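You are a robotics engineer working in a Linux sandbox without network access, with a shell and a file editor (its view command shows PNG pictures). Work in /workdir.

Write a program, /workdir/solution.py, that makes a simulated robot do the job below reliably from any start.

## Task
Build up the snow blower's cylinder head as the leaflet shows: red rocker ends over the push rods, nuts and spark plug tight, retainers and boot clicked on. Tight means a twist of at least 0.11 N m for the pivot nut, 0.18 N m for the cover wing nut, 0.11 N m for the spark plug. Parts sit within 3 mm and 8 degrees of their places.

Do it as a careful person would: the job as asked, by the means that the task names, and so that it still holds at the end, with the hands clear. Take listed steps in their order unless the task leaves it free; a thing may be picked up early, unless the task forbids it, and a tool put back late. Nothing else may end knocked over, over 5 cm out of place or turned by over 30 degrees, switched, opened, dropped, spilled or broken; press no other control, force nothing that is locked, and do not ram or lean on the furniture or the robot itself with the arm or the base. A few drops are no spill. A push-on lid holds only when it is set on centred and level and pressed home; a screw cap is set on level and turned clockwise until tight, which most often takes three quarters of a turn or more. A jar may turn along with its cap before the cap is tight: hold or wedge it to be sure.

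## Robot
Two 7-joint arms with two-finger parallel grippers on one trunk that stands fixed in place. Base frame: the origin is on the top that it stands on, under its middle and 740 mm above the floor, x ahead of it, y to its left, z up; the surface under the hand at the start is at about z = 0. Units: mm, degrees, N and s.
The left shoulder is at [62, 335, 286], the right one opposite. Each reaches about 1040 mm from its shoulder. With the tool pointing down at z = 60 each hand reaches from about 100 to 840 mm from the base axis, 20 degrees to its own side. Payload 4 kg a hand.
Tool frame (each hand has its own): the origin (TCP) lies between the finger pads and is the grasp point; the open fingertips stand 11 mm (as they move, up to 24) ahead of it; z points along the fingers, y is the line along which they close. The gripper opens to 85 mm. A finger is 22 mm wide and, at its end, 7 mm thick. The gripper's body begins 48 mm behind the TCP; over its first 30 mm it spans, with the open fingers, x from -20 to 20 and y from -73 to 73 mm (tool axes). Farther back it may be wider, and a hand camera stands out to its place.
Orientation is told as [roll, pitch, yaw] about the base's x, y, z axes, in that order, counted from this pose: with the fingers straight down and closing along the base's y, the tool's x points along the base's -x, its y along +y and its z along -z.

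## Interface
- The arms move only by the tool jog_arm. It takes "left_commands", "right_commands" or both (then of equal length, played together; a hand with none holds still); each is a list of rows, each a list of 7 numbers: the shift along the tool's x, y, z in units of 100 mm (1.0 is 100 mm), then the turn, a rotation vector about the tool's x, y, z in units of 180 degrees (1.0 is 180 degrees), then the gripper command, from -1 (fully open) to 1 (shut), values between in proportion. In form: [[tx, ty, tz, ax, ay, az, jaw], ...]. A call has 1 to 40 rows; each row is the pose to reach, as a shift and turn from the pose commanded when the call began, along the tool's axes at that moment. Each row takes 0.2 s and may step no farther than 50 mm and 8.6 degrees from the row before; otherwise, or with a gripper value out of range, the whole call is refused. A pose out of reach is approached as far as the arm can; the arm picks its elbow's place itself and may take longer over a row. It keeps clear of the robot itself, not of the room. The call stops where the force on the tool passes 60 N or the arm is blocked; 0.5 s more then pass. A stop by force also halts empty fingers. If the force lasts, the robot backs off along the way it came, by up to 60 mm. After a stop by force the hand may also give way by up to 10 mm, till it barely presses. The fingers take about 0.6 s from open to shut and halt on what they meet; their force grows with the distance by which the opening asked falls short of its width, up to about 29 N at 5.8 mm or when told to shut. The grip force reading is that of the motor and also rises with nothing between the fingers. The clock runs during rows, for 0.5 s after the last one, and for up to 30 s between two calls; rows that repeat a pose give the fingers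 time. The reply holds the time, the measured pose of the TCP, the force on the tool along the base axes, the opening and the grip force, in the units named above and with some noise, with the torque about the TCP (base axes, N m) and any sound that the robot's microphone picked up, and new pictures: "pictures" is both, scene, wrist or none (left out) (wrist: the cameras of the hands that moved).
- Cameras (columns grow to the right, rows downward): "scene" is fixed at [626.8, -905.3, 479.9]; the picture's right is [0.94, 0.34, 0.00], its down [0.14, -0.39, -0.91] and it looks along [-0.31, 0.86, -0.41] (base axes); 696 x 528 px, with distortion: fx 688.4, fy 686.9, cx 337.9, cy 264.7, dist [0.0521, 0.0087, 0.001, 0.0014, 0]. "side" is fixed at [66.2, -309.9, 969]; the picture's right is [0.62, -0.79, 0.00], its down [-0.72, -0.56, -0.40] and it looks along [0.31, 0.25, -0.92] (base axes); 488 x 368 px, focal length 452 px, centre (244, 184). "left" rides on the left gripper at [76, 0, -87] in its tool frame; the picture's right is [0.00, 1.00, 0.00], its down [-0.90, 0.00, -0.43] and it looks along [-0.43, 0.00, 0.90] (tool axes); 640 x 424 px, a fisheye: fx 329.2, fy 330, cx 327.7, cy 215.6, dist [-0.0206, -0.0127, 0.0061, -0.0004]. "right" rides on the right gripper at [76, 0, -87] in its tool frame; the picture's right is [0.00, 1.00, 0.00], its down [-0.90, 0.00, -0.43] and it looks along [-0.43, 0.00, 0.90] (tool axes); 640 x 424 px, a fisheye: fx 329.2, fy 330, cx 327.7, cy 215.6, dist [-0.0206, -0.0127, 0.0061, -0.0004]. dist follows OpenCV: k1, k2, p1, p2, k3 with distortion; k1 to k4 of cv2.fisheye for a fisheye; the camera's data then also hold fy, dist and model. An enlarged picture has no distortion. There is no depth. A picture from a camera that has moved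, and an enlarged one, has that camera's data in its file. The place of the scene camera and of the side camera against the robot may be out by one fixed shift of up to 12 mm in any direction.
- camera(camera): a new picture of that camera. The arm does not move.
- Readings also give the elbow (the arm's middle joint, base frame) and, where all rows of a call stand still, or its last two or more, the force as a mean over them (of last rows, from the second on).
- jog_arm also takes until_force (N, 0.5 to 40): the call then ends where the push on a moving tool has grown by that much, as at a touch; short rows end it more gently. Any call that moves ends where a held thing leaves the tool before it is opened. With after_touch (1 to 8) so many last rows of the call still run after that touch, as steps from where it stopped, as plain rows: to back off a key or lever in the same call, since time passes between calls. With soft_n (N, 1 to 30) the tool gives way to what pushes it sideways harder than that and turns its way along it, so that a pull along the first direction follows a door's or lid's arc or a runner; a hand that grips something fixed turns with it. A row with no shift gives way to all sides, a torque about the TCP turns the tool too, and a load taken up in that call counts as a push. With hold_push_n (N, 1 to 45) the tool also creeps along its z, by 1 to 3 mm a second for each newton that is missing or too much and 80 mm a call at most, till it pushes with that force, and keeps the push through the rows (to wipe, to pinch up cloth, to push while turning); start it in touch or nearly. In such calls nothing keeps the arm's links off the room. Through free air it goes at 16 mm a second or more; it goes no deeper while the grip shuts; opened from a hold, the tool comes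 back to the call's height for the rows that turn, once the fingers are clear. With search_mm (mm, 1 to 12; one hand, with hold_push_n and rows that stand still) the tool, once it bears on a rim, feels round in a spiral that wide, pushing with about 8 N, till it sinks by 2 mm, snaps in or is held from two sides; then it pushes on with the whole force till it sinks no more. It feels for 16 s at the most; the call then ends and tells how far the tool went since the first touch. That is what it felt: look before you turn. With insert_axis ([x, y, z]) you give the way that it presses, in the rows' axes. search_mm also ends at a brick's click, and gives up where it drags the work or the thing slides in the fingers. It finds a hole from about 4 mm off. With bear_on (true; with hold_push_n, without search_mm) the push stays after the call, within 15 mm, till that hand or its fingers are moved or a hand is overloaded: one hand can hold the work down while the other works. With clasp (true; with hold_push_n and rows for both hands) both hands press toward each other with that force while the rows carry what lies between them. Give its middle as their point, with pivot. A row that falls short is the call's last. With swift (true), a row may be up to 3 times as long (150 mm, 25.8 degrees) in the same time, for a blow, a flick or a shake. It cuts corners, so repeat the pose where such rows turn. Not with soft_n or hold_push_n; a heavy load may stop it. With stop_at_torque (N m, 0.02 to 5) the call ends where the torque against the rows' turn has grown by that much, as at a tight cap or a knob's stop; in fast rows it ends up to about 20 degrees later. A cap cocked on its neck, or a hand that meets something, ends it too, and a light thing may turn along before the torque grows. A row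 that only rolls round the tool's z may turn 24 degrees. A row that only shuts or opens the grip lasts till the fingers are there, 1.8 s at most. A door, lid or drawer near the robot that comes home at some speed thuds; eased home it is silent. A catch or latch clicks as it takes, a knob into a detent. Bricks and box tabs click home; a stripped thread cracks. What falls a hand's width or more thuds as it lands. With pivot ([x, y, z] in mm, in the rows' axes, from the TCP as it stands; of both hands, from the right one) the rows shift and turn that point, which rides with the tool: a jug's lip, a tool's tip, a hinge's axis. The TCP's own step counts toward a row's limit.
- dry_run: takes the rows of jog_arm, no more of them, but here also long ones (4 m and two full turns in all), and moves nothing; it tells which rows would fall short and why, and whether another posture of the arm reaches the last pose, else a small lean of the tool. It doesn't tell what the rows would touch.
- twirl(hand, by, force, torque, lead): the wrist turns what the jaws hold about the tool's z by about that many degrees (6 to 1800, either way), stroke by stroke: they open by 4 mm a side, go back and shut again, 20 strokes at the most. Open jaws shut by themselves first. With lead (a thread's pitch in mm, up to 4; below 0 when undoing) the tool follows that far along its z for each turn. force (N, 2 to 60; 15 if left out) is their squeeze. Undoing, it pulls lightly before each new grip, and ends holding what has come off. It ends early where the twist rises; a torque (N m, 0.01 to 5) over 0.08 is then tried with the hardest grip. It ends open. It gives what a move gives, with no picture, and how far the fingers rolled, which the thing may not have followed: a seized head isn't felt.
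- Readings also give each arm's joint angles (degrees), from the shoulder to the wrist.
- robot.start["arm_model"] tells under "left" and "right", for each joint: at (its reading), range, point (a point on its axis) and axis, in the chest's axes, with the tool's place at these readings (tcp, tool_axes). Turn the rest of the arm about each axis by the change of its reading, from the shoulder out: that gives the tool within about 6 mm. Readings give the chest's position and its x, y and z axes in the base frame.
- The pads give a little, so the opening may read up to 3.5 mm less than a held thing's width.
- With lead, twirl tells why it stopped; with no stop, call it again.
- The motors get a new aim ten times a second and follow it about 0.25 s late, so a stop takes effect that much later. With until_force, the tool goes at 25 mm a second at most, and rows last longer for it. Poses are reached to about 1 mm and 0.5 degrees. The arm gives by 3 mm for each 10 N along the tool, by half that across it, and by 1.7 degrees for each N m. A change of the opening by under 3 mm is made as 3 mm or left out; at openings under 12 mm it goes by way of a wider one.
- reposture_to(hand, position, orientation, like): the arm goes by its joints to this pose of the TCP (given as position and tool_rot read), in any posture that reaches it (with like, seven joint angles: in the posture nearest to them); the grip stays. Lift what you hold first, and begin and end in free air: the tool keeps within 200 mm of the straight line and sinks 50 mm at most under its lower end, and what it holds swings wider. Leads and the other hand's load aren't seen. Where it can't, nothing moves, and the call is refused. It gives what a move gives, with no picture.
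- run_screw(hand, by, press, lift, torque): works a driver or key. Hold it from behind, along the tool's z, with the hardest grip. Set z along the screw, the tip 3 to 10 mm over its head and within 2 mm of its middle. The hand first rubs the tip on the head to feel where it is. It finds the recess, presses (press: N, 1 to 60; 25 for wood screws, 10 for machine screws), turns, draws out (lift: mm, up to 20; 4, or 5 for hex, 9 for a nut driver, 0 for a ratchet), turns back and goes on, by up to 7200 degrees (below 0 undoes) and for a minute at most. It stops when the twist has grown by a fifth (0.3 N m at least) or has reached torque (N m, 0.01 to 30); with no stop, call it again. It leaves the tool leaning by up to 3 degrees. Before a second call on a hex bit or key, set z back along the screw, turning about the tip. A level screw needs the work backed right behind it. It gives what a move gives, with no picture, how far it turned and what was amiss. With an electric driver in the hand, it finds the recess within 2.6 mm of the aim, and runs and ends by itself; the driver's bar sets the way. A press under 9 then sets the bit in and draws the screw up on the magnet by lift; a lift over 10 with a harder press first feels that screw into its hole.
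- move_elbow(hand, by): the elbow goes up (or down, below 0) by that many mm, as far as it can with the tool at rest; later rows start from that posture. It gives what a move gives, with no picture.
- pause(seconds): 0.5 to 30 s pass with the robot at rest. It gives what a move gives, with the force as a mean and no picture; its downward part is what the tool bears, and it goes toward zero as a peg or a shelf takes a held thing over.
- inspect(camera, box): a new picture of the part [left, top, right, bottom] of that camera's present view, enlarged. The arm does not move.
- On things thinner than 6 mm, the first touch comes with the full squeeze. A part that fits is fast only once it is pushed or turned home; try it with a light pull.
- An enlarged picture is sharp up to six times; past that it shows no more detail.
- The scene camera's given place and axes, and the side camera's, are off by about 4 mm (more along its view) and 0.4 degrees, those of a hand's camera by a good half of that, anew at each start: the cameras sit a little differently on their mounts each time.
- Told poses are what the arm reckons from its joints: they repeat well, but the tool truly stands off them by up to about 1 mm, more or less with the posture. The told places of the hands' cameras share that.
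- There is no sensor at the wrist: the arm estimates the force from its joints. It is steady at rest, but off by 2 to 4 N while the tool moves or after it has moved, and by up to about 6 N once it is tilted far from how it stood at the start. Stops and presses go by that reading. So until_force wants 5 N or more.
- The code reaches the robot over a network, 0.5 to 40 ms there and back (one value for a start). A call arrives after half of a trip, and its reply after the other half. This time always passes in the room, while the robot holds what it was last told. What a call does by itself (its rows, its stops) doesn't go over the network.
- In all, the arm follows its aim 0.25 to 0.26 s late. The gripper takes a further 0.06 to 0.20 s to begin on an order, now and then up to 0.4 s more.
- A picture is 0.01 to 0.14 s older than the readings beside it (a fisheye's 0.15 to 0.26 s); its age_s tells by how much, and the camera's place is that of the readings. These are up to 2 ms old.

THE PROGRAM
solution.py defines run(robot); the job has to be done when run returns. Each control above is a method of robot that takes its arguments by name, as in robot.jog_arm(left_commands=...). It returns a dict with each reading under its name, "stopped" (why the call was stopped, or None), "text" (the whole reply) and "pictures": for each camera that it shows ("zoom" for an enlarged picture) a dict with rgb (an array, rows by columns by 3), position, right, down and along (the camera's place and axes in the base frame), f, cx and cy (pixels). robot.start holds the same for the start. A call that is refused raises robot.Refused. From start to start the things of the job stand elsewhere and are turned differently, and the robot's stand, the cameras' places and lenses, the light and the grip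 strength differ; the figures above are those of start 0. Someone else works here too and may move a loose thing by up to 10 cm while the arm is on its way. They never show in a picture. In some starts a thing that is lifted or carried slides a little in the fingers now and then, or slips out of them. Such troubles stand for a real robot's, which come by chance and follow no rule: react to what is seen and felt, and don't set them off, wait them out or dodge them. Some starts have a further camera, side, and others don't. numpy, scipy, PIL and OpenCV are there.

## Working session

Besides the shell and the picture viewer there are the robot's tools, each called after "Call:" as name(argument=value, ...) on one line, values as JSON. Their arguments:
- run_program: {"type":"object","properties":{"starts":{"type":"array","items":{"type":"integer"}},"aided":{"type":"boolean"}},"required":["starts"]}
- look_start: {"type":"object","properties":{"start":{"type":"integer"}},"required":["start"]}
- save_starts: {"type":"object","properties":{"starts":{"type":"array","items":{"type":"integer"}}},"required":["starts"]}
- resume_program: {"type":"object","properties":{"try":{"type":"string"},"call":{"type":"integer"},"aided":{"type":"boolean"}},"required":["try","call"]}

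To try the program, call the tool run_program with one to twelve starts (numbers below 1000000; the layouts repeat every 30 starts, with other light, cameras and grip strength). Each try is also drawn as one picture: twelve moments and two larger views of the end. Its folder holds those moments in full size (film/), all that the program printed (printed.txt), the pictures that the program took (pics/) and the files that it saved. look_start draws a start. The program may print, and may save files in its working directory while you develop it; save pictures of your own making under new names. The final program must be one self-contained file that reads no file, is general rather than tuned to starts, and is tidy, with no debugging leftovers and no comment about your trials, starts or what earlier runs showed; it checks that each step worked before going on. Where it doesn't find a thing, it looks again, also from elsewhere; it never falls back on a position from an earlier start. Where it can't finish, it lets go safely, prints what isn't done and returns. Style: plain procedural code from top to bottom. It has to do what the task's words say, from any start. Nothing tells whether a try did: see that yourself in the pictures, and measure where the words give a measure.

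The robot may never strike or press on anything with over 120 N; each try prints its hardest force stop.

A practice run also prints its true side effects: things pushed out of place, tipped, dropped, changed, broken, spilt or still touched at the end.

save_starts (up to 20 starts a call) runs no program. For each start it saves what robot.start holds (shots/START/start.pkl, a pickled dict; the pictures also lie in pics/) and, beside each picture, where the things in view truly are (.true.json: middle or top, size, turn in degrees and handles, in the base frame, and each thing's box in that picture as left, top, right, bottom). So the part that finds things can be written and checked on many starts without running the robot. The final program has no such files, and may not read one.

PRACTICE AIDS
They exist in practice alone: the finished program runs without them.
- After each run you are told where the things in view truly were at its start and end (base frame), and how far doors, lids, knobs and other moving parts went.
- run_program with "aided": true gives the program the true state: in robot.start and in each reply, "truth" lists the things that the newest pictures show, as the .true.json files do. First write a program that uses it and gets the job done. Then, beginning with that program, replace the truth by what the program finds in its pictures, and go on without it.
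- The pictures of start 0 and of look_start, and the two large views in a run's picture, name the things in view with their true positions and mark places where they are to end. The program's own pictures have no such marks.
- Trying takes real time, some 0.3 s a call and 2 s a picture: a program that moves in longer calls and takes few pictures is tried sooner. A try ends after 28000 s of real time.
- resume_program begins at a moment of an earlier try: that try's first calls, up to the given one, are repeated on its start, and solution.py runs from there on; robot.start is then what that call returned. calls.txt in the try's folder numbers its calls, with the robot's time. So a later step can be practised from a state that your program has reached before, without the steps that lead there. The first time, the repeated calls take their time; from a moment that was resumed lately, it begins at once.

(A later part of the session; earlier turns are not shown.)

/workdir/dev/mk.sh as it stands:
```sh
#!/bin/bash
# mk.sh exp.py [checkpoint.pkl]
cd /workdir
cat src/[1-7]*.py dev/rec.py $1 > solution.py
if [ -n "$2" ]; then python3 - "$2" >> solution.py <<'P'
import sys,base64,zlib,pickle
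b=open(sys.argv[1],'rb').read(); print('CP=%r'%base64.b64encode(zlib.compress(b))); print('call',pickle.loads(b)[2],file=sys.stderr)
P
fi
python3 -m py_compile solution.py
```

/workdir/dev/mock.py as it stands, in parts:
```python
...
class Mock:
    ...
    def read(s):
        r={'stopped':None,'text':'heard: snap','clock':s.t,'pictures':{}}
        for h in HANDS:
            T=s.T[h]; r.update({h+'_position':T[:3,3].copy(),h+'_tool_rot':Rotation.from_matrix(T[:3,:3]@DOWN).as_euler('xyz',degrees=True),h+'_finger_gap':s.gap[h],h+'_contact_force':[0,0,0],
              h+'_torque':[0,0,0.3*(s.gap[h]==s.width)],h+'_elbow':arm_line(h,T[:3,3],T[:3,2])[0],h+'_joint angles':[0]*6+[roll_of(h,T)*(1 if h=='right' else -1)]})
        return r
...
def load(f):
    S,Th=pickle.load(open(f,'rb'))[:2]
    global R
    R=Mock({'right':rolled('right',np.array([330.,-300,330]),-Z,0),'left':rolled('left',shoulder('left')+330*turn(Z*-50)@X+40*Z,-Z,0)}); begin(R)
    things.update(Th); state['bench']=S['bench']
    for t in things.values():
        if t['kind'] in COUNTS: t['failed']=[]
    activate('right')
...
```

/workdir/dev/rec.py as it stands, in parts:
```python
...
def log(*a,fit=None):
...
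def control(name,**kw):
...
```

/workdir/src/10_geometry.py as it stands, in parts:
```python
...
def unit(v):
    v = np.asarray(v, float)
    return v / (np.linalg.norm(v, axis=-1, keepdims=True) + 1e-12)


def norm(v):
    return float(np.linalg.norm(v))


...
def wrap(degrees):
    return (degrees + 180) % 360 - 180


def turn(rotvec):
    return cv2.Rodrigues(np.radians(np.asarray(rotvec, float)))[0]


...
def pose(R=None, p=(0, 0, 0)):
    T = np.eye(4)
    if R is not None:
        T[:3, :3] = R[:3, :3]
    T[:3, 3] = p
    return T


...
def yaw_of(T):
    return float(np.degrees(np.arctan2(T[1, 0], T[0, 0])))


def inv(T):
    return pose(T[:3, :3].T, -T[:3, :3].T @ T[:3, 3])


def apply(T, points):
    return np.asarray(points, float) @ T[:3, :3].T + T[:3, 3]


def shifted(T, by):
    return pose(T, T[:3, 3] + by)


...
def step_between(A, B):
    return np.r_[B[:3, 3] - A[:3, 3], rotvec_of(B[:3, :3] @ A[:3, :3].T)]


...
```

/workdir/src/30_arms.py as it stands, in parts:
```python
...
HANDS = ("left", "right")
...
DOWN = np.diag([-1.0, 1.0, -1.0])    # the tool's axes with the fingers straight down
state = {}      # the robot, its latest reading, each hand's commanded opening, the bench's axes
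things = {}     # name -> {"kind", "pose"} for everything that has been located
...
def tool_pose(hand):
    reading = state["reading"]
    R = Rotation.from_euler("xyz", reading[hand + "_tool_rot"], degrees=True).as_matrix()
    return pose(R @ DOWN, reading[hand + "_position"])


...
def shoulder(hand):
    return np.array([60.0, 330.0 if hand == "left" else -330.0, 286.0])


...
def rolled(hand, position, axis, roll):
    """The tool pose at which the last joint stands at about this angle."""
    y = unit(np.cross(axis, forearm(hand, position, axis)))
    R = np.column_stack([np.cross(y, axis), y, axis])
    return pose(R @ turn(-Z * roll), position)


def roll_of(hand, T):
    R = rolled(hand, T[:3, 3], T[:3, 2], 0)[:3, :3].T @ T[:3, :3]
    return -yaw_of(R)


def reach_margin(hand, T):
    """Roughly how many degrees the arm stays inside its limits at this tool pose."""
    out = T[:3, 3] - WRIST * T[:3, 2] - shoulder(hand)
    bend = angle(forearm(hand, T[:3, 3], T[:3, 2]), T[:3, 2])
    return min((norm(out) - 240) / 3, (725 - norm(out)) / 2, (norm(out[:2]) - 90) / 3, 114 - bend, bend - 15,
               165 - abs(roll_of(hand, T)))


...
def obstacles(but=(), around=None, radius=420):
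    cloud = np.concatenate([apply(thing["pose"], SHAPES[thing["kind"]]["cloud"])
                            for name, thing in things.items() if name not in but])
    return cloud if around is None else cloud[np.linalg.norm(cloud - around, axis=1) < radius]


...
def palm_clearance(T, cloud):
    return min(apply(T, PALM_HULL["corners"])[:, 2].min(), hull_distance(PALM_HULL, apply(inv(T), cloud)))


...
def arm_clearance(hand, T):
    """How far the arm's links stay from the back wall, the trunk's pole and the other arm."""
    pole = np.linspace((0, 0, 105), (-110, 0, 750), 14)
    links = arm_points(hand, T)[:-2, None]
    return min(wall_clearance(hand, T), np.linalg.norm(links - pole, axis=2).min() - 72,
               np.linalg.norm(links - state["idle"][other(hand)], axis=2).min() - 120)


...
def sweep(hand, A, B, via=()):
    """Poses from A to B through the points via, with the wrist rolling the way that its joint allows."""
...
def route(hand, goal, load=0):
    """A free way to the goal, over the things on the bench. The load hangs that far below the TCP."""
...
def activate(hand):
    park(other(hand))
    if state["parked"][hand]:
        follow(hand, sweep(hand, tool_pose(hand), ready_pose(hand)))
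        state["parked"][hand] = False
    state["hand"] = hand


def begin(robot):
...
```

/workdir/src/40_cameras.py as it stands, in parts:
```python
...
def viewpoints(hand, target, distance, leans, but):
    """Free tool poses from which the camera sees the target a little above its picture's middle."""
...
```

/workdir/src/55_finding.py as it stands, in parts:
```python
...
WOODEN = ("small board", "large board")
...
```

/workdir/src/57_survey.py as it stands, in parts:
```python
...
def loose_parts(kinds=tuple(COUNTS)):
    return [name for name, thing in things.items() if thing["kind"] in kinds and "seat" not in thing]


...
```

```bash
cd /workdir && cat > dev/x8.py <<'E'
def SIDE(h): return 1 if h=='right' else -1
def fkq(hand,q):
    s=SIDE(hand); R=turn(Z*s*q[0]); p=shoulder(hand)-R@Y*12*s
    R=R@turn(Y*q[1])@turn(-Z*s*q[2]); p=p+R@(0,12.8*s,421.)
    R=R@turn(Y*q[3])@turn(-Z*s*q[4]); p=p+R@Z*314.4
    R=R@turn(Y*q[5])@turn(Z*(180-s*q[6])); return pose(R,p+R@Z*309.5)
def ikq(hand,T,sw):
    s=SIDE(hand); w=T[:3,3]-309.5*T[:3,2]-shoulder(hand); d=np.clip(norm(w),120,734); n=unit(w)
    al=(d*d+421**2-314.4**2)/(2*d); up=turn(n*sw)@unit(Z-n*n[2]); e=al*n+np.sqrt(421**2-al*al)*up
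    R=np.eye(3); q=[]
    for v,sg in((e,s),(w-e,-s),(T[:3,2],-s)):
        l=R.T@unit(v); a=np.degrees(np.arctan2(l[1],l[0])); b=np.degrees(np.arccos(np.clip(l[2],-1,1))); q+=[sg*a,b]; R=R@turn(Z*a)@turn(Y*b)
    return np.array(q+[-s*wrap(yaw_of(R.T@T[:3,:3])-180)])
def rep(hand,T,q):
    q0=np.array(state['reading'][hand+'_joint angles']); t0=state['reading']['clock']; r0=time.time()
    P=np.array([fkq(hand,q0+t*(q-q0))[:3,3] for t in np.linspace(0,1,21)]); u=unit(P[-1]-P[0]); dd=P-P[0]; al=np.clip(dd@u,0,norm(P[-1]-P[0]))
    dev=np.linalg.norm(dd-al[:,None]*u,axis=1).max(); sink=min(P[0,2],P[-1,2])-P[:,2].min()
    msg='dq %s max %d dist %d dev %d sink %d'%((q-q0).round().astype(int),np.abs(q-q0).max(),norm(P[-1]-P[0]),dev,sink)
    try:
        r=control('reposture_to',hand=hand,position=T[:3,3].tolist(),orientation=Rotation.from_matrix(T[:3,:3]@DOWN.T).as_euler('xyz',degrees=True).tolist(),like=q.tolist())
        ex=[l for l in r['text'].split('\n') if not l.startswith(('clock','left_','right_','chest ','stops so far','hardest press'))]
        print(msg,'| t %.1f real %.1f'%(r['clock']-t0,time.time()-r0),'qerr',(np.array(r[hand+'_joint angles'])-q).round().astype(int),'perr',step_between(T,tool_pose(hand)).round(1),ex)
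    except state['robot'].Refused as e: print(msg,'REFUSED',e)
def run(robot):
    begin(robot); rng=np.random.default_rng(1)
    T=pose(turn(Z*140)@DOWN,(250,150,420)); rep('left',T,ikq('left',T,0))
    T=rolled('left',shoulder('left')+[330,-200,610],unit([1,-.6,0]),0); rep('left',T,ikq('left',T,0))
    n=0
    while n<22:
        p=np.array([rng.uniform(120,520),0,rng.uniform(260,400)]); p[1]=rng.uniform(-150,60)+200-p[0]
        T=pose(turn(Z*rng.uniform(0,360))@turn(Y*rng.choice([0,0,20,45]))@DOWN,p); q=ikq('right',T,30)
        if q[3]>140 or q[5]>112 or abs(q[6])>165 or abs(q[4])>160: continue
        rep('right',T,q); n+=1
        if n%6==0: rep('right',shifted(T,X*15),ikq('right',shifted(T,X*15),30))
        if n%8==0: rep('right',T,ikq('right',T,0))
    T=rolled('right',shoulder('right')+[350,-350,610],unit([1,-1,0]),0); rep('right',T,ikq('right',T,0))
    T=rolled('right',np.array([300,-100,300.]),-Z,0); rep('right',T,ikq('right',T,30))
E
dev/mk.sh dev/x8.py
```

```text
(no output)
```

Call:
run_program(starts=[0])

```text
start 0: the program ran to its end; ended at 202 s after 31 calls; force stops 0; side effects: none; picture: runs/020_start0/film.png
truly, at the start (base frame, mm): cylinder head middle [354.0, -170.0, 72.0], turned -45.0 degrees; valve spring middle [139.0, -81.0, 11.0], turned -70.0 degrees; push rod middle [187.0, 110.0, 45.0], turned -45.0 degrees; rocker arm middle [182.0, 60.0, 19.0], turned 59.0 degrees; valve spring middle [183.0, -112.0, 11.0], turned 39.0 degrees; push rod middle [301.0, -4.0, 45.0], turned -45.0 degrees; rocker arm middle [289.0, 56.0, 15.0], turned -103.0 degrees; valve cover middle [522.0, -390.0, 52.0], turned -99.0 degrees; spring retainer middle [81.0, 17.0, 16.0], turned 26.0 degrees; pivot nut middle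 [167.0, 132.0, 7.0], turned -173.0 degrees; spring retainer middle [214.0, -90.0, 16.0], turned -45.0 degrees; pivot nut middle [263.0, 1.0, 19.0], turned -141.0 degrees; cover wing nut middle [414.0, -341.0, 9.0], turned 160.0 degrees; spark plug middle [543.0, -194.0, 14.0], turned 15.0 degrees; plug boot middle [495.0, -258.0, 22.0], turned 58.0 degrees; parts board middle [541.0, -329.0, 12.0], turned -45.0 degrees
truly, at the end (base frame, mm): cylinder head middle [354.0, -170.0, 72.0], turned -45.0 degrees; valve spring middle [139.0, -81.0, 11.0], turned -70.0 degrees; push rod middle [187.0, 110.0, 45.0], turned -45.0 degrees; rocker arm middle [182.0, 60.0, 19.0], turned 59.0 degrees; valve spring middle [183.0, -112.0, 11.0], turned 39.0 degrees; push rod middle [301.0, -4.0, 45.0], turned -45.0 degrees; rocker arm middle [289.0, 56.0, 15.0], turned -103.0 degrees; valve cover middle [522.0, -390.0, 52.0], turned -99.0 degrees; spring retainer middle [81.0, 17.0, 16.0], turned 26.0 degrees; pivot nut middle [167.0, 132.0, 7.0], turned -173.0 degrees; spring retainer middle [214.0, -90.0, 16.0], turned -45.0 degrees; pivot nut middle [263.0, 1.0, 19.0], turned -141.0 degrees; cover wing nut middle [414.0, -341.0, 9.0], turned 160.0 degrees; spark plug middle [543.0, -194.0, 14.0], turned 15.0 degrees; plug boot middle [495.0, -258.0, 22.0], turned 58.0 degrees; parts board middle [202.0, 11.0, 16.0], turned -45.0 degrees
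st 25 dev 0 sink 0 | t 1.1 real 2.8 qerr [ 8  2  9 -1  5  0 -1] perr [ 0.  -0.4 -0.2  0.   0.2  0.2] []
dq [ 111   -3   52  -52   63   60 -232] max 232 dist 117 dev 25 sink 0 | t 12.2 real 19.8 qerr [ 5 -1  8 -1 -1 -2  3] perr [ 0.1 -0.3 -0.2  0.   0.1  0.2] []
dq [-73  -3 -53  16  -5 -31 111] max 110 dist 55 dev 12 sink 4 | t 6.5 real 12.7 qerr [ 5  0  8 -2  0 -1  3] perr [ 0.2 -0.4 -0.   0.1  0.2  0.1] []
dq [ 52   7  44 -10  -3  11 189] max 188 dist 95 dev 4 sink 0 | t 10.1 real 19.4 qerr [ 1  2  0 -1  2  0 -1] perr [-0.3 -0.3 -0.4  0.2  0.1 -0.3] []
dq [ -20   -7  -14    4  -17  -12 -123] max 122 dist 84 dev 1 sink 0 | t 6.9 real 12.8 qerr [ 4  0  5 -1  0 -1  2] perr [-0.5  0.2 -0.3 -0.  -0.2  0. ] []
dq [ 53 -13  75   1 -26   3  23] max 74 dist 0 dev 30 sink 30 | t 4.0 real 8.2 qerr [-1  0 -1  0  0  0  0] perr [ 0.2  0.3  0.5  0.2 -0.   0. ] []
dq [ -44   11 -122   14   34   15  -23] max 122 dist 314 dev 62 sink 37 | t 5.9 real 6.1 qerr [ 4  0  7 -1  1 -1  2] perr [ 0.4 -0.4 -0.2  0.3  0.1 -0.2] []
dq [  -5    5   47   -4    7  -12 -136] max 136 dist 302 dev 37 sink 0 | t 7.5 real 12.0 qerr [ 3  1  4 -1  0 -1  1] perr [ 0.5  0.   0.3  0.1 -0.2  0.1] []
dq [ 1  0  0 -1  0  1 -1] max 1 dist 5 dev 0 sink 0 | t 0.9 real 1.8 qerr [ 3  0  4 -1  0 -1  2] perr [ 0.1  0.3 -0.1  0.1 -0.1  0.2] []
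dq [ 14   4   5  -4  -8  18 241] max 240 dist 98 dev 4 sink 1 | t 12.8 real 16.3 qerr [ 1  2  0 -2  1  0 -1] perr [ 0.5  0.  -0.1 -0.   0.1 -0.3] []
dq [   2  -10  -33   22    6  -21 -265] max 265 dist 196 dev 15 sink 0 | t 14.3 real 23.8 qerr [ 4  5  1 -2  5  2 -4] perr [ 0.1  0.4  0.5 -0.1  0.1  0.2] []
dq [-32  -6   4 -15  -7  12 218] max 217 dist 208 dev 16 sink 0 | t 11.6 real 20.3 qerr [ 4  2  3 -1  2  0  0] perr [ 0.3 -0.  -0.4 -0.  -0.1  0.2] []
dq [  31    6   23   -5   12   11 -251] max 250 dist 46 dev 3 sink 0 | t 13.3 real 22.6 qerr [ 3  1  4 -2  0 -1  2] perr [ 0.2 -0.1 -0.6  0.2  0.3  0.1] []
dq [150 -21 235 -24 -33 -59 151] max 234 dist 701 dev 180 sink 11 | t 10.8 real 17.9 qerr [-20   1  -8   0 -19   2  13] perr [ 0.2  0.4 -0.2  0.1 -0.   0. ] ['the left forearm leant on something, up to 5 N']
dq [-138   12 -261   43   41   37  -40] max 260 dist 833 dev 302 sink 31 | t 12.0 real 22.2 qerr [ 4 -1  7 -2  0 -1  2] perr [ 0.   0.2  0.3 -0.1 -0.2 -0.2] []
```

```bash
cd /workdir && cut -c1-200 runs/020_start0/printed.txt | head -22
```

```text
dq [-158  -16 -161   24   -7    5 -145] max 161 dist 234 dev 73 sink 0 | t 2.3 real 2.1 qerr [145  14 147 -21   7  -5 131] perr [ 180.   -67.7  -46.5   -5.5   -3.1 -128.2] ['the left forearm leant on 
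dq [-157    0 -147   -4   -5  -46 -128] max 156 dist 525 dev 110 sink 0 | t 1.6 real 1.6 qerr [153   0 142   5   5  45 124] perr [  35.7  -54.2 -515.8  100.6  -18.   -98.7] ['the left forearm leant on
dq [-31 -15 -35   8 -17   5 -23] max 35 dist 178 dev 16 sink 0 | t 2.0 real 1.7 qerr [ 7  2  7 -1  2  0  0] perr [-0.5  0.2 -0.7  0.1 -0.  -0.2] ['the left forearm leant on something, up to 5 N']
dq [  18   -1   -1    3   -1   -3 -163] max 163 dist 105 dev 5 sink 0 | t 8.7 real 9.1 qerr [ 3 -2  8 -2 -1 -1  5] perr [-0.   0.3  0.1 -0.1 -0.  -0.1] []
dq [  69    4   24   -8    4    0 -123] max 123 dist 238 dev 23 sink 0 | t 6.8 real 7.1 qerr [ 5 -1  8 -2 -1 -1  3] perr [-0.4 -0.1  0.1 -0.2  0.1  0.3] ['the left forearm leant on something, up to 4 
dq [ -9   2 -20  33  23  18   2] max 32 dist 237 dev 27 sink 8 | t 2.0 real 3.9 qerr [ 4 -3  9 -2  1 -4  5] perr [ 0.2 -0.2  0.2 -0.1  0.1  0.2] []
dq [-52   7  27 -50 -21  -5 147] max 146 dist 307 dev 43 sink 0 | t 8.2 real 11.0 qerr [ 2  1  2 -1  0  0  1] perr [-0.1  0.3 -0.  -0.1 -0.1  0.1] []
dq [ 44  -2 -15  31   2 -21 -78] max 78 dist 447 dev 68 sink 0 | t 4.8 real 9.6 qerr [ 2  2  1 -1  2  0  0] perr [ 0.2 -0.   0.   0.2  0.   0.1] []
dq [-2 -1  0  0 -1  0  2] max 2 dist 11 dev 0 sink 0 | t 0.8 real 1.5 qerr [ 2  2  2 -1  1  0  0] perr [-0.3  0.5 -0.2  0.2  0.1  0.1] []
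dq [-61  -8 -25  -2  -6  13 184] max 183 dist 255 dev 24 sink 0 | t 10.0 real 16.9 qerr [ 4  2  4 -1  2  0  0] perr [-0.1 -0.5 -0.1  0.2 -0.1 -0. ] []
dq [53 -1  1  6  0 -6 -2] max 53 dist 308 dev 37 sink 0 | t 3.2 real 7.0 qerr [ 4  3  2 -2  3  1 -2] perr [ 0.5  0.1 -0.  -0.3  0.1 -0.1] []
dq [ 59 -18  84   2 -24  -6  27] max 83 dist 1 dev 30 sink 30 | t 4.4 real 7.7 qerr [-4  0 -4  0  0  0  0] perr [ 0.2 -0.2 -0.   0.1  0.1 -0. ] ['the left forearm leant on something, up to 6 N']
dq [-119   24  -50  -20    6   17   -9] max 118 dist 481 dev 93 sink 9 | t 6.0 real 11.3 qerr [ 2  1  3 -2  0  0  1] perr [ 0.3 -0.1  0.4 -0.3  0.1  0.1] []
dq [-18  -2  -7  14 -23  -1  -4] max 23 dist 103 dev 7 sink 0 | t 1.8 real 2.7 qerr [ 2  1  2 -1  0  0  1] perr [-0.5  0.1  0.5 -0.1 -0.2  0.2] []
dq [ 44  -3 -13  31  -9 -47 -16] max 47 dist 403 dev 65 sink 0 | t 3.1 real 5.0 qerr [ 2  2  1 -2  2  0 -1] perr [-0.2  0.1  0.1 -0.  -0.1  0.1] []
dq [-142   -5  -69   24  -12    1   -4] max 141 dist 291 dev 46 sink 0 | t 6.6 real 12.3 qerr [ 9  2 10 -1  5 -1 -1] perr [-0.2  0.1 -0.3  0.2 -0.2  0.2] []
dq [-1 -3 -6  0 -4 -2 -1] max 5 dist 25 dev 0 sink 0 | t 1.1 real 2.8 qerr [ 8  2  9 -1  5  0 -1] perr [ 0.  -0.4 -0.2  0.   0.2  0.2] []
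dq [ 111   -3   52  -52   63   60 -232] max 232 dist 117 dev 25 sink 0 | t 12.2 real 19.8 qerr [ 5 -1  8 -1 -1 -2  3] perr [ 0.1 -0.3 -0.2  0.   0.1  0.2] []
dq [-73  -3 -53  16  -5 -31 111] max 110 dist 55 dev 12 sink 4 | t 6.5 real 12.7 qerr [ 5  0  8 -2  0 -1  3] perr [ 0.2 -0.4 -0.   0.1  0.2  0.1] []
dq [ 52   7  44 -10  -3  11 189] max 188 dist 95 dev 4 sink 0 | t 10.1 real 19.4 qerr [ 1  2  0 -1  2  0 -1] perr [-0.3 -0.3 -0.4  0.2  0.1 -0.3] []
dq [ -20   -7  -14    4  -17  -12 -123] max 122 dist 84 dev 1 sink 0 | t 6.9 real 12.8 qerr [ 4  0  5 -1  0 -1  2] perr [-0.5  0.2 -0.3 -0.  -0.2  0. ] []
dq [ 53 -13  75   1 -26   3  23] max 74 dist 0 dev 30 sink 30 | t 4.0 real 8.2 qerr [-1  0 -1  0  0  0  0] perr [ 0.2  0.3  0.5  0.2 -0.   0. ] []
```

```bash
cd /workdir && cat > tmp/kin2.py <<'E'
import re,glob,sys,numpy as np,pickle
for f in ('10_geometry','20_models','30_arms'): exec(open('/workdir/src/%s.py'%f).read())
np.set_printoptions(precision=1,suppress=True,linewidth=200)
pairs=[]
for f in sorted(glob.glob('/workdir/runs/019_*/log.txt')):
    last={}
    for l in open(f):
        m=re.match(r"#\d+ (\w+) (left|right) (\{.*?\}) t .* p (\[.*?\]) r (\[.*?\]) F .* q (\[.*?\])(.*)",l)
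        if m:
            p,r,q=[np.array(eval(m[i]),float) for i in (4,5,6)]; T=pose(Rotation.from_euler('xyz',r,degrees=True).as_matrix()@DOWN,p)
            if m[2] in last and m[1]=='jog_arm' and not m[7].strip(): pairs.append((f[14:26],m[2],*last[m[2]],T,q,list(eval(m[3]).values())[0]))
            last[m[2]]=(T,q)
def chain(hand,q):
    s=1 if hand=='right' else -1; R=np.eye(3); p=shoulder(hand); ax=[];pt=[]
    for a,v,off in zip(q,(s*Z,Y,-s*Z,Y,-s*Z,Y,-s*Z),((0,-12*s,0),(0,0,0),(0,12.8*s,421),(0,0,0),(0,0,314.4),(0,0,0),(0,0,309.5))):
        ax.append(R@v); pt.append(p); R=R@turn(v*a); p=p+R@off
    return pose(R@turn(Z*180),p),np.array(ax),np.array(pt)
def track(hand,q,path,W=np.ones(7),bias=None):
    q=q.copy()
    for G in path:
        for it in range(2):
            T,ax,pt=chain(hand,q); J=np.r_[np.radians(np.cross(ax,T[:3,3]-pt)).T/5,ax.T]
            e=step_between(T,G)/np.r_[5,5,5,1,1,1]; Jp=(J*W).T@np.linalg.inv((J*W)@J.T+1e-4*np.eye(6))
            q+=Jp@e
            if bias and it==0: q+=(np.eye(7)-Jp@J)@bias(q)
    return q
if __name__=='__main__':
    rolls=[p for p in pairs if norm(p[2][:3,3]-p[4][:3,3])<4 and abs(p[3][6]-p[5][6])>25]
    print(len(pairs),len(rolls))
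    for run,h,A,qa,B,qb,n in rolls[::len(rolls)//25]:
        state['reading']={h+'_joint angles':qa}; A0=chain(h,qa)[0]; d=A0[:3,3]-A[:3,3]
        path=[shifted(T,d) for T in sweep(h,A,B)]
        print(run,h,n,qa,qb,(track(h,qa,path)-qb).round())
E
python3 tmp/kin2.py
```

```text
3708 492
019_start0/l right 16 [ 55.  21.  10. 125. -18.  44. -31.] [ 59.  23.  -7. 123.  13.  45.  24.] [-0. -0. -0. -1.  0.  1.  0.]
019_start0/l left 5 [ 39.  52. -43.  71.  35.  70.   5.] [ 72.  46.  24.  73. -19.  64. -43.] [-25.   1. -48.  -1.  38.   0. -26.]
019_start0/l left 6 [ 71.  46.  23.  72. -19.  65. -43.] [ 39.  53. -43.  70.  35.  70.   5.] [ 22.  -8.  46.   1. -37.  -6.  25.]
019_start0/l right 5 [ 91.  39.  81. 126. -47.  57. -70.] [ 49.  18.  15. 124.  -8.  39. -31.] [ 30.   8.  42.   1. -23.   6.  27.]
019_start0/l right 5 [ 91.  39.  81. 126. -47.  58. -70.] [ 49.  18.  15. 124.  -7.  38. -32.] [ 32.   7.  43.   2. -25.   6.  28.]
019_start0/l right 6 [ 21.  20. -22. 123.  12.  39. -56.] [  73.   23.   46.  124.  -24.   43. -101.] [-35.  -5. -47.  -1.  24.  -4. -27.]
019_start0/l right 14 [ 41.  10.   8. 116.  -1.  54.  -5.] [ 29.  10.  -5. 116.   1.  54.  82.] [ 1.  0.  1. -0. -0.  0.  0.]
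019_start0/l right 17 [-20.  43. -83. 119.  49.  64. -34.] [  11.   18.  -28.  120.   11.   44. -172.] [-6.  1. -7. -1.  4.  2. -3.]
019_start16/ right 6 [ 19.  11. -11. 135.   4.  35.  52.] [ 72.  14.  53. 137. -18.  36.  -5.] [-39.  -4. -48.  -1.  17.  -2. -22.]
019_start16/ right 6 [ 17.  11. -13. 135.   4.  35.  52.] [ 72.  13.  53. 136. -18.  36.  -5.] [-41.  -3. -50.  -0.  17.  -2. -22.]
019_start16/ right 5 [ 71.  13.  51. 137. -17.  36.  -7.] [ 16.  11. -14. 135.   6.  34.  49.] [ 40.  -1.  45.   2. -15.   0.  18.]
019_start16/ right 5 [ 87.  33.  80. 130. -42.  53.  23.] [ 42.  15.  15. 129.  -7.  37.  60.] [ 33.   5.  42.   2. -20.   4.  24.]
019_start16/ right 6 [ -4.  22. -44. 126.  23.  40.  28.] [ 42.  15.  14. 128.  -6.  37. -21.] [-28.   3. -36.  -2.  17.   1. -19.]
019_start16/ right 5 [ -3.  20. -40. 127.  20.  39. -46.] [-22.  39. -78. 126.  49.  55.  -2.] [  5. -11.  17.   1. -13. -10.  16.]
019_start16/ right 5 [  7.  18. -29. 127.  14.  38. -44.] [-18.  30. -64. 127.  38.  46.  11.] [  9.  -6.  13.  -0. -10.  -5.  11.]
019_start16/ right 6 [-23.  52. -90. 126.  58.  69. -14.] [ -1.  20. -39. 127.  20.  40. -49.] [-20.  16. -34.  -1.  25.  12. -28.]
019_start16/ right 5 [ -2.  20. -40. 127.  20.  39. -49.] [-24.  52. -90. 126.  58.  69. -14.] [  7. -24.  28.   1. -22. -24.  27.]
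019_start28/ left 5 [ 49.  64. -48.  46.  42.  83.   2.] [ 68.  57.  16.  48. -14.  76. -57.] [-16.   3. -50.  -0.  43.   1. -20.]
019_start28/ left 5 [ 50.  63. -44.  46.  39.  82.   4.] [ 70.  57.  19.  48. -17.  76. -56.] [-17.   3. -49.  -1.  43.   1. -20.]
019_start28/ left 5 [ 55.  60. -25.  45.  22.  79.  11.] [ 76.  60.  37.  47. -33.  80. -46.] [-16.  -2. -47.  -0.  41.  -5. -18.]
019_start28/ left 6 [ 67.  58.  11.  45. -10.  78. -56.] [ 51.  64. -43.  44.  38.  83.   4.] [ 11.  -6.  39.   1. -34.  -6.  14.]
019_start28/ left 5 [68. 51.  6. 60. -5. 69. 23.] [ 91.  64.  70.  62. -58.  86. -34.] [-15. -12. -45.  -1.  37. -15. -18.]
019_start28/ left 6 [ 91.  64.  70.  62. -57.  86. -34.] [68. 51.  6. 60. -4. 69. 23.] [ 20.   8.  51.   2. -42.  11.  23.]
019_start28/ left 5 [ 73.  51.  17.  61. -14.  70.  22.] [ 91.  65.  72.  62. -59.  87. -33.] [-10. -12. -37.  -0.  31. -14. -15.]
019_start28/ left 5 [ 51.  55. -33.  59.  28.  73.   5.] [ 79.  53.  33.  61. -27.  73. -48.] [-21.  -1. -48.  -1.  39.  -3. -23.]
019_start28/ right 23 [ -2.  12. -20. 127.   6.  42.  83.] [  35.   11.   22.  128.   -6.   42. -152.] [ 0.  0.  1.  0. -0. -0.  1.]
```

```bash
cd /workdir && cat > tmp/kin3.py <<'E'
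exec(open('/workdir/tmp/kin2.py').read().split("if __name__")[0])
E=[];k=0
for run,h,A,qa,B,qb,n in pairs:
    if norm(A[:3,3]-B[:3,3])<60 or n<7: continue
    state['reading']={h+'_joint angles':qa}; d=chain(h,qa)[0][:3,3]-A[:3,3]
    sw=sweep(h,A,B)
    if sw is None or len(sw)+2!=n or min(A[2,3],B[2,3])<200: continue
    q=track(h,qa,[shifted(T,d) for T in sw]); e=norm(chain(h,q)[2][3]-chain(h,qb)[2][3]); E.append(e)
    if e>25 and k<16: k+=1; print(run,h,n,qa,qb,(q-qb).round(),round(e))
print(len(E),np.percentile(E,[50,75,90,95,99]))
E
python3 tmp/kin3.py
```

```text
019_start1/l right 35 [126. -45. 166.  56. -24. 102. 121.] [ 172.  -27.  116.  106.   59.   90. -132.] [ 41.  11.  60.  -1. -15. -19.  17.] 136
019_start1/l right 11 [ 174.  -25.  120.  105.   57.   88. -131.] [ 113.  -24.   71.  125.   15.   58. -130.] [ -8.   8.  -0.  -0. -11.  -2.  13.] 64
019_start1/l right 35 [162. -32. 156.  60.  12.  90.  38.] [175.  24. 136. 132. -15.  55. 169.] [  9.  -6.   3.  -1.   6.  -3. -10.] 47
019_start1/l right 16 [175.  24. 136. 132. -15.  55. 169.] [114.  43.  90. 100. -32.  84.  82.] [ 0.  4.  6.  1. -3.  3.  5.] 32
019_start1/l right 18 [ 49.   7.  83. 101.  -7.  78.  10.] [ 57.  44. 154. 119. -18. 101. -40.] [ -45.  -71. -134.   -1.   27.  -13.  -94.] 464
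019_start1/l right 12 [130. -14. 148.  86.   7.  81. 118.] [ 92. -43. 145.  66. -12.  97. 118.] [ 7.  3. 14. -0. -8.  2.  5.] 41
019_start1/l right 23 [ 92. -43. 145.  66. -12.  97. 118.] [133.  14. 138. 118. -15. 100. 169.] [-20.   8. -10.   1.  -2.   4.  12.] 72
019_start1/l right 15 [133.  14. 138. 118. -15. 100. 169.] [154.  54. 150. 115. -26. 112.  96.] [-24.  11.  11.   0.   5.  15.  33.] 170
019_start1/l right 12 [ 26.  -9.  44. 130. -29.  79. 129.] [-34.  45.  28.  58. -47. 110. 134.] [ 10.   4.  25.   2. -13.   9.   8.] 61
019_start1/l right 30 [ 41. -19. 113. 113. -25.  64. 105.] [ 62.  81. 154. 128. -53.  92.  25.] [-5.  3.  5.  1. -0.  5.  5.] 41
019_start1/l right 17 [165. -54. 157.  36.  11. 101. -39.] [176. -17. 102.  96.  17.  81. -37.] [13.  8. 24. -1. -9. -1. 12.] 64
019_start1/l right 11 [170. -36. 156.  69.  14.  77.  68.] [157. -29. 128.  94.  37.  66. 100.] [10.  4. 16. -1. -9. -4.  8.] 45
019_start16/ right 7 [  58.    6.    9.  117.   44.   64. -112.] [  4.  14.  -6.  86.  12.  71. -53.] [23. -0. 29.  1. -8. -1.  7.] 41
019_start17/ left 14 [ 37.   3.  13. 100.  -1.  77.   1.] [ 56. -26.  89. 119. -12.  77. 114.] [-45.  36. -15.   0. -18.  17.  41.] 236
019_start17/ right 26 [-115.    0. -123.  101.   -1.   79.   -8.] [ -81.   29. -133.  113.   21.   88.  124.] [ 8.  3.  1.  0.  3.  2. -8.] 39
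019_start17/ right 18 [ -33.  -17.  -28.  112.   -8.   83. -133.] [  43.   30.  -37.   89.   30.  106. -165.] [-11.   8. -23.  -1.   6.   7. -12.] 71
461 [  4.1   7.4  19.1  40.7 112.4]
```

```bash
cd /workdir && cat dev/mock.py; cat tmp/sub.py; ls dev/worlds
```

```text
"""kinematic mock: perfect arm and vision; checks flow, planning and model collisions"""
import sys,glob,pickle,os,time,traceback; sys.path.insert(0,'/workdir/tmp')
for _f in sorted(glob.glob('/workdir/src/*.py')): exec(compile(open(_f).read(),_f,'exec'))
np.set_printoptions(precision=2,suppress=True,linewidth=200)
LOGS=[]
def log(*a,fit=None): LOGS.append(a)
class Mock:
    class Refused(Exception): pass
    def __init__(s,T):
        s.T=T; s.gap={h:OPEN for h in HANDS}; s.t=0; s.width=10; s.pics=0; s.start=s.read()
    def read(s):
        r={'stopped':None,'text':'heard: snap','clock':s.t,'pictures':{}}
        for h in HANDS:
            T=s.T[h]; r.update({h+'_position':T[:3,3].copy(),h+'_tool_rot':Rotation.from_matrix(T[:3,:3]@DOWN).as_euler('xyz',degrees=True),h+'_finger_gap':s.gap[h],h+'_contact_force':[0,0,0],
              h+'_torque':[0,0,0.3*(s.gap[h]==s.width)],h+'_elbow':arm_line(h,T[:3,3],T[:3,2])[0],h+'_joint angles':[0]*6+[roll_of(h,T)*(1 if h=='right' else -1)]})
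        return r
    def jog_arm(s,left_commands=None,right_commands=None,**k):
        h,rows=('left',left_commands) if left_commands else ('right',right_commands); T0=s.T[h]; prev=np.eye(4); assert 0<len(rows)<=40,len(rows)
        for r in rows:
            D=pose(turn(np.array(r[3:6])*180),np.array(r[:3])*100); d=inv(prev)@D; rv=rotvec_of(d); prev=D
            if norm(d[:3,3])>50 or (norm(rv)>8.6 and (norm(rv[:2])>.05 or norm(d[:3,3])>.05 and norm(rv)>8.6 and STRICT or norm(rv)>24.001)): LOGS.append(('BAD ROW',d[:3,3],rv,traceback.format_stack()[-5][:150]))
        s.T[h]=T0@prev; g=(1-rows[-1][6])/2*OPEN; s.gap[h]=s.width if g==0 else g; s.t+=0.5+0.2*len(rows)
        return s.read()
    def move_elbow(s,**k): return s.read()
STRICT=True
def snap(hand,target,radius): R.pics+=1; return dict(gap=finger_gap(hand),tool=tool_pose(hand),pose=tool_pose(hand)@CAMERA,hand=hand,f=1000)
def close_fit(kind,starts,*a): return 0.6,starts[0]
def identify(site,kinds,views,masks,but=(),**k): return [(0.8,kinds[0],things[but[0]]['pose'])] if views else []
def fitted(kind,T,*a): return 0.8,T
def refine(form,T,*a,**k): return T
def edge_match(*a,**k): return 0.6
def unclaimed(*a): return None
def search_for(k): pass
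_pick=pick_up
def pick_up(name,plan): R.width=plan['grasp']['width']; _pick(name,plan)
def load(f):
    S,Th=pickle.load(open(f,'rb'))[:2]
    global R
    R=Mock({'right':rolled('right',np.array([330.,-300,330]),-Z,0),'left':rolled('left',shoulder('left')+330*turn(Z*-50)@X+40*Z,-Z,0)}); begin(R)
    things.update(Th); state['bench']=S['bench']
    for t in things.values():
        if t['kind'] in COUNTS: t['failed']=[]
    activate('right')
def play(f,steps=range(14),verbose=False):
    load(f); line=''
    for i in steps:
        kind,place=STEPS[i]; LOGS.clear(); t0=time.time()
        tr=do_step(kind,place)
        line+=' %s %s%s'%(kind[:3],'>'.join(a[2][0][0]+'%d'%a[2][1] if a[2] else 'NONE' for a in LOGS if a[0]=='PLAN')[:40],''.join('[%d]'%(a[1]-a[2]) for a in [a for a in LOGS if a[0]=='range'][-1:]))
        if time.time()-t0>15: line+='(%ds)'%(time.time()-t0)
        for a in {str(a) for a in LOGS if a[0] in('TROUBLE','BAD ROW')}: line+='\n   '+a+'\n'
        if verbose:
            for a in LOGS: print(*a)
        if tr:
            n=loose_parts([kind])[0]; things[n].update(seat=np.array(place),pose=things['head']['pose']@pose(None,place)); state['held']={h:None for h in HANDS}
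    leave(); print(f.split('/')[-1],line,'t',round(R.t),'pics',R.pics,flush=True)
if __name__=='__main__':
    for f in sys.argv[1:]:
        try: play(f)
        except Exception: print(f); traceback.print_exc()
def sub(p,a,b):
    p='/workdir/src/'+p if '/' not in p else p
    s=open(p).read(); assert s.count(a)==1,(p,s.count(a),a); open(p,'w').write(s.replace(a,b,1))
def between(p,a,b,new):
    p='/workdir/src/'+p if '/' not in p else p
    s=open(p).read(); i=s.index(a); j=s.index(b,i) if b else len(s); open(p,'w').write(s[:i]+new+s[j:])
0
1
10
14
17
20
22
23
4
5
6
8
```

```bash
cd /workdir && cp -r src src_019 && for s in 9 16 18 21 25 28; do cp runs/019_start$s/cp_0.pkl dev/worlds/$s; done; cat > dev/t_route.py <<'E'
exec(open('/workdir/dev/mock.py').read().split("if __name__")[0])
rng=np.random.default_rng(0)
for w in sys.argv[1:]:
    load('worlds/'+w)
    for hand in HANDS:
        activate(hand)
        zones=[(things[n]['pose'][:3,3],190) for n in(*WOODEN,'head')]+[(apply(state['bench'],(x,y,0)),190) for x,y in ((240,-200),(520,-170),(0,-200),(650,30),(-170,30),(40,170))]
        V=[T for c,r in zones for T in viewpoints(hand,c+10*Z,150+1.5*r,(0,14,28,40),[])]
        W=[T for n in loose_parts() for T in viewpoints(hand,things[n]['pose'][:3,3],200,(-12,0,14,28),[])]
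        bad=0;t0=time.time();L=[]
        for i in range(60):
            A,B=[P[rng.integers(len(P))] for P in (V if i%2 else W,V if i%4<2 else W)]; R.put(hand,A) if hasattr(R,'put') else R.T.update({hand:A}); state['reading']=R.read()
            try: L.append(len(route(hand,B)))
            except Trouble:
                bad+=1; sw=sweep(hand,shifted(A,Z*max(0,185-A[2,3])),shifted(B,Z*max(0,185-B[2,3])))
                if bad<4: print('   ',A[:3,3].round(),A[:3,2],round(roll_of(hand,A)),B[:3,3].round(),B[:3,2],round(roll_of(hand,B)),sw and [round(min(f(T) for T in sw)) for f in(lambda T:reach_margin(hand,T),lambda T:arm_clearance(hand,T),lambda T:palm_clearance(T,obstacles()[::3]))])
        print(w,hand,len(V),len(W),'bad',bad,'len',np.mean(L).round(1),'t',round((time.time()-t0)/60,2),flush=True)
E
cd dev && export OMP_NUM_THREADS=1 && (python3 -W ignore t_route.py 8 17 > ../tmp/a0.txt & python3 -W ignore t_route.py 21 1 > ../tmp/a1.txt; wait); cat ../tmp/a0.txt ../tmp/a1.txt
```

```text
8 left 106 329 bad 0 len 17.5 t 0.08
    [ 43. 161. 109.] [-0.16  0.13 -0.98] -114 [  -1. -170.  296.] [ 0.6  -0.22 -0.77] -161 [4, -62, -46]
    [-129.  167.  296.] [ 0.6   0.22 -0.77] -115 [106.  71. 119.] [-0.23 -0.08 -0.97] 135 [24, -58, 18]
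8 right 220 503 bad 2 len 20.7 t 0.1
17 left 166 501 bad 0 len 16.4 t 0.06
17 right 142 533 bad 0 len 19.6 t 0.06
21 left 150 418 bad 0 len 15.6 t 0.05
21 right 292 569 bad 0 len 23.3 t 0.08
    [298.  20. 338.] [ 0.  0. -1.] -107 [-110. -194.  296.] [ 0.64 -0.   -0.77] 120 [5, -51, 28]
1 left 131 421 bad 1 len 15.2 t 0.07
1 right 290 541 bad 0 len 21.8 t 0.06
```

```bash
cd /workdir && for a in "0 453,1252" "28 456,754" "28 1419,1900"; do set -- $a; echo "=== $a"; sed -n $2p runs/019_start$1/log.txt | grep -E "^(stroke|on seat|range|TROUBLE|landed|searched|press|=====)" | cut -c1-60 | awk '/^stroke/{printf "%s:%s ",$4,$6; next}/^range/{printf "R%s..%s ",$2,$3;next}{print ""; printf "%s | ",$0}' | grep -v '^$'; done
```

```text
=== 0 453,1252
=====STEP 8 nut t 458.1 real 969 | 
landed -1.0 | 
on seat nut 1 0.69 [-0.04 -0.51  3.76] 0.8 43 | R56..-28 84:-0.01 83:0.04 84:-0.05 84:-0.05 84:0.09 84:0.0 84:0.1 84:0.03 84:-0.04 
on seat nut 1 0.65 [-0.08  0.28  3.36] 0.4 11 | R56..-28 84:-0.01 84:0.0 84:-0.07 84:-0.03 84:0.04 84:-0.1 84:0.01 84:-0.1 83:-0.04 
on seat nut 1 0.63 [-0.02 -0.03  1.28] 0.4 -33 | R56..-28 84:-0.03 84:0.02 83:-0.03 84:0.01 84:-0.04 84:-0.05 
on seat nut 1 0.66 [-0.12  0.1  -0.07] 0.5 -174 | R56..-28 84:-0.08 84:-0.14 
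on seat nut 1 0.65 [-0.07  0.05 -0.3 ] 0.2 15 | R56..-28 12:0.04 11:0.07 11:0.0 11:0.08 11:0.08 11:-0.05 11:0.16 
=====STEP 9 nut t 669.3 real 1435 | 
landed 0.33 | 
on seat nut 2 0.64 [0.18 0.08 3.84] 0.8 -153 | R-40..-124 84:0.0 84:-0.05 84:0.02 84:0.08 84:0.01 85:0.0 84:0.04 84:0.02 84:0.0 
on seat nut 2 0.62 [-0.12  0.05  3.17] 0.3 173 | R-40..-124 84:-0.06 83:0.02 84:0.02 85:0.0 84:0.14 83:-0.07 84:0.13 82:0.0 84:0.08 
on seat nut 2 0.66 [-0.08 -0.05  1.16] 0.3 136 | R-40..-124 85:0.03 83:0.01 84:0.0 84:0.03 84:0.03 
on seat nut 2 0.67 [-0.11 -0.02 -0.07] 0.8 75 | R-44..-124 80:0.06 80:0.0 
on seat nut 2 0.65 [-0.1   0.11 -0.22] 0.6 -84 | R-44..-128 11:0.02 11:0.01 11:-0.07 11:-0.01 11:0.01 10:-0.02 12:-0.02 R-44..-128 84:0.06 84:0.03 
on seat nut 2 0.63 [-0.11  0.02 -0.53] 0.2 30 | R-44..-124 11:0.08 10:0.13 11:0.08 11:0.05 11:-0.03 11:0.16 
=====STEP 10 plug t 929.5 real 2037 | 
TROUBLE the right hand was stopped on its way | 
landed 4.32 | 
searched 4.03 | 
landed 0.57 | 
on seat plug 1 0.49 [-0.01  0.03  4.03] 0.1 75 | R160..-160 269:0.12 271:-0.08 270:-0.25 
on seat plug 1 0.65 [-0.21  0.3   2.08] 0.1 -9 | R160..-160 269:-0.04 270:-0.04 270:0.05 
on seat plug 1 0.61 [-0.13 -0.06 -0.21] 0.6 -96 | R160..-160 271:0.18 269:0.03 
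on seat plug 1 0.62 [-0.06  0.11 -0.16] 0.5 83 | R160..-160 3:0.2 
=====STEP 11 cover t 1196.8 real 2563 | 
landed 0.12 | 
on seat cover 1 0.59 [ 0.55  0.1  -0.24] 0.3 -180 | 
=====STEP 12 wing nut t 1227.9 real 2637 | 
landed 0.13 | 
on seat wing nut 1 0.76 [0.38 0.5  6.79] 0.2 -15 | R160..-160 243:-0.04 181:0.04 180:0.01 180:0.05 
on seat wing nut 1 0.73 [ 0.35 -0.19  3.81] 0.2 -71 | R160..-160 188:0.08 180:0.19 180:-0.1 179:-0.01 
on seat wing nut 1 0.74 [ 0.11 -0.28  1.67] 0.2 -75 | R160..-160 183:0.03 180:0.0 180:0.11 145:-0.07 
on seat wing nut 1 0.75 [ 0.19 -0.06  0.04] 0.2 -27 | R160..-160 6:0.03 7:0.1 7:0.09 6:0.08 6:0.12 6:0.14 6:0.02 R160..-160 4:-0.04 
on seat wing nut 1 0.76 [0.28 0.13 0.62] 0.1 -56 | R160..-160 7:-0.06 7:0.09 7:0.17 6:0.31 
=====STEP 13 boot t 1437.5 real 3072 | 
=== 28 456,754
=====STEP 8 nut t 488.1 real 1066 | 
landed -0.89 | 
on seat nut 1 0.69 [-0.26 -0.23  4.98] 0.8 100 | R64..-20 84:0.02 83:-0.01 84:0.0 83:0.04 85:0.0 84:0.04 84:-0.04 84:0.07 84:-0.03 
on seat nut 1 0.65 [-0.07 -0.03  4.29] 0.6 64 | R64..-20 84:0.01 84:-0.04 84:-0.01 84:0.09 84:-0.02 84:-0.04 84:-0.03 84:0.02 84:0.02 
on seat nut 1 0.62 [-0.1   0.11  3.31] 0.5 28 | R64..-20 85:0.01 84:0.0 84:0.01 84:0.0 85:-0.03 84:0.01 84:0.04 84:-0.01 84:0.06 
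on seat nut 1 0.64 [ 0.03 -0.03  2.92] 0.5 -3 | R60..-20 80:0.05 80:0.04 80:0.1 79:-0.01 80:-0.01 80:0.0 80:-0.01 80:0.01 80:0.0 
on seat nut 1 0.64 [-0.14  0.03  2.19] 0.3 -7 | R60..-20 80:-0.01 80:0.05 80:-0.07 81:-0.02 80:0.06 80:0.0 80:0.05 80:0.01 80:0.05 
on seat nut 1 0.66 [0.03 0.06 0.46] 0.4 -6 | R60..-20 80:-0.05 80:-0.03 80:-0.08 
on seat nut 1 0.67 [ 0.1  -0.08 -0.04] 0.4 113 | R60..-20 80:0.04 80:0.04 
on seat nut 1 0.7 [-0.13 -0.12 -0.63] 0.4 -48 | R60..-20 11:0.08 11:0.1 11:0.13 11:0.03 11:0.21 
=====STEP 9 nut t 822.0 real 1863 | 
=== 28 1419,1900
=====STEP 10 plug t 1503.4 real 3245 | 
landed 0.96 | 
on seat plug 1 0.5 [ 0.03 -0.35  4.51] 0.1 120 | R160..-160 269:-0.02 270:0.03 270:-0.16 
on seat plug 1 0.69 [-0.26  0.52  2.61] 0.2 31 | R160..-160 269:-0.17 269:-0.05 269:-0.02 
on seat plug 1 0.65 [-0.17  0.06  0.12] 0.8 -60 | R160..-160 270:0.17 270:0.04 
on seat plug 1 0.67 [-0.05  0.15  0.07] 0.8 120 | R160..-160 2:0.65 
=====STEP 11 cover t 1734.0 real 3603 | 
landed 11.67 | 
searched -1.41 | 
on seat cover 1 0.55 [ 0.43  0.33 -0.59] 0.4 180 | 
=====STEP 12 wing nut t 1782.1 real 3713 | 
landed 0.65 | 
on seat wing nut 1 0.74 [0.7  0.82 6.07] 0.0 150 | R160..-160 250:-0.13 180:0.02 180:0.07 180:-0.07 
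on seat wing nut 1 0.75 [0.62 0.02 4.26] 0.2 80 | R160..-160 180:-0.05 180:0.03 179:-0.01 180:0.0 180:0.06 
on seat wing nut 1 0.76 [ 0.42 -0.06  1.71] 0.2 -98 | R160..-160 181:0.0 181:0.03 165:-0.07 
on seat wing nut 1 0.74 [ 0.19 -0.13 -0.02] 0.1 119 | R160..-160 6:0.06 7:0.22 7:0.15 6:0.41 
=====STEP 13 boot t 1946.0 real 4080 | 
TROUBLE the boot has slid too far in the fingers | 
landed 18.1 | 
searched 0.5 | 
on seat boot 1 0.83 [ 0.28 -0.27  2.  ] 0.2 -88 | 
press 6 [-5.2  1.8 17.6] ['heard: snap'] | 
on seat boot 1 0.81 [-0.14 -0.31  1.19] 0.2 -87 | 
```

```bash
cd /workdir && grep -h -o "heard[^']*" runs/019_*/log.txt | sort | uniq -c; cat dev/t_close.py | head -40; python3 - <<'E'
import pickle
d=pickle.load(open('/workdir/dev/close0.pkl','rb')); print(type(d),len(d)); 
x=d[0] if isinstance(d,list) else list(d.items())[0]; print(x)
E
```

```text
     20 heard: snap
      1 heard: thud
from off import *
out={}; DZ=[]; runs=RUNS[int(sys.argv[1])::2]
for r in runs:
    M,parts=setup(r); line=''
    for n,t in parts.items():
        V=[loadview(d) for d in M if d['tag']=='close '+n][-2:]; k=t['kind']
        if len(V)<2: continue
        if k!='cover' and 'cover 1' in parts and (r,'cover 1') in out: things['cover 1']=dict(kind='cover',pose=out[r,'cover 1'][1])
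        K=[unclaimed(v) for v in V]; t0=time.time()
        if k=='rod': s,T=fitted(k,pose(None,t['pose'][:3,3]),V,K,[])
        else:
            R=identify((t['pose'][:3,3]*[1,1,0]+[2,-2,12],SHAPES[k]['radius']/2+8),[k],V,K)
            if not R: line+=' %s NONE;'%n; continue
            s,_,T=R[0]
        if t['tilt']==0 and k in('retainer','rocker','wing nut','rod'): DZ.append((V[0]['hand']=='right',refine(SHAPES[k],T,V,firmness_of([3,3,3,.1,.1,3]),(8,4))[2,3]-T[2,3]))
        out[r,n]=(s,T,[v['file'] for v in V]); e=norm(T[:3,3]-t['pose'][:3,3]); a=angle(T[:3,2],Z)
        da=abs(a-t['tilt']) if k in('boot','plug','rocker','wing nut','cover','nut') else min(abs(a-t['tilt']),abs(180-a-t['tilt']))
        line+=' %s %.2f%s;'%(n[:3],s,' !e%s tilt %.0f/%d'%((T[:3,3]-t['pose'][:3,3]).round(1),a,t['tilt']) if e>2 or da>5 else '')
    print(r[-3:],line,flush=True)
pickle.dump(out,open('close%s.pkl'%sys.argv[1],'wb'))
DZ=np.array(DZ); print([(DZ[DZ[:,0]==h,1].mean().round(2),DZ[DZ[:,0]==h,1].std().round(2)) for h in(0,1)])
<class 'dict'> 83
(('/workdir/runs/008_start0', 'wing nut 1'), (0.8607383407816345, array([[-9.45258128e-01, -3.26323470e-01,  2.53949643e-04,
         4.14453744e+02],
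       [ 3.26323466e-01, -9.45258162e-01, -5.64694446e-05,
        -3.40804550e+02],
       [ 2.58475278e-04,  2.94915262e-05,  9.99999966e-01,
         9.24926478e+00],
       [ 0.00000000e+00,  0.00000000e+00,  0.00000000e+00,
         1.00000000e+00]]), ['/workdir/runs/008_start0/v043', '/workdir/runs/008_start0/v044']))
```

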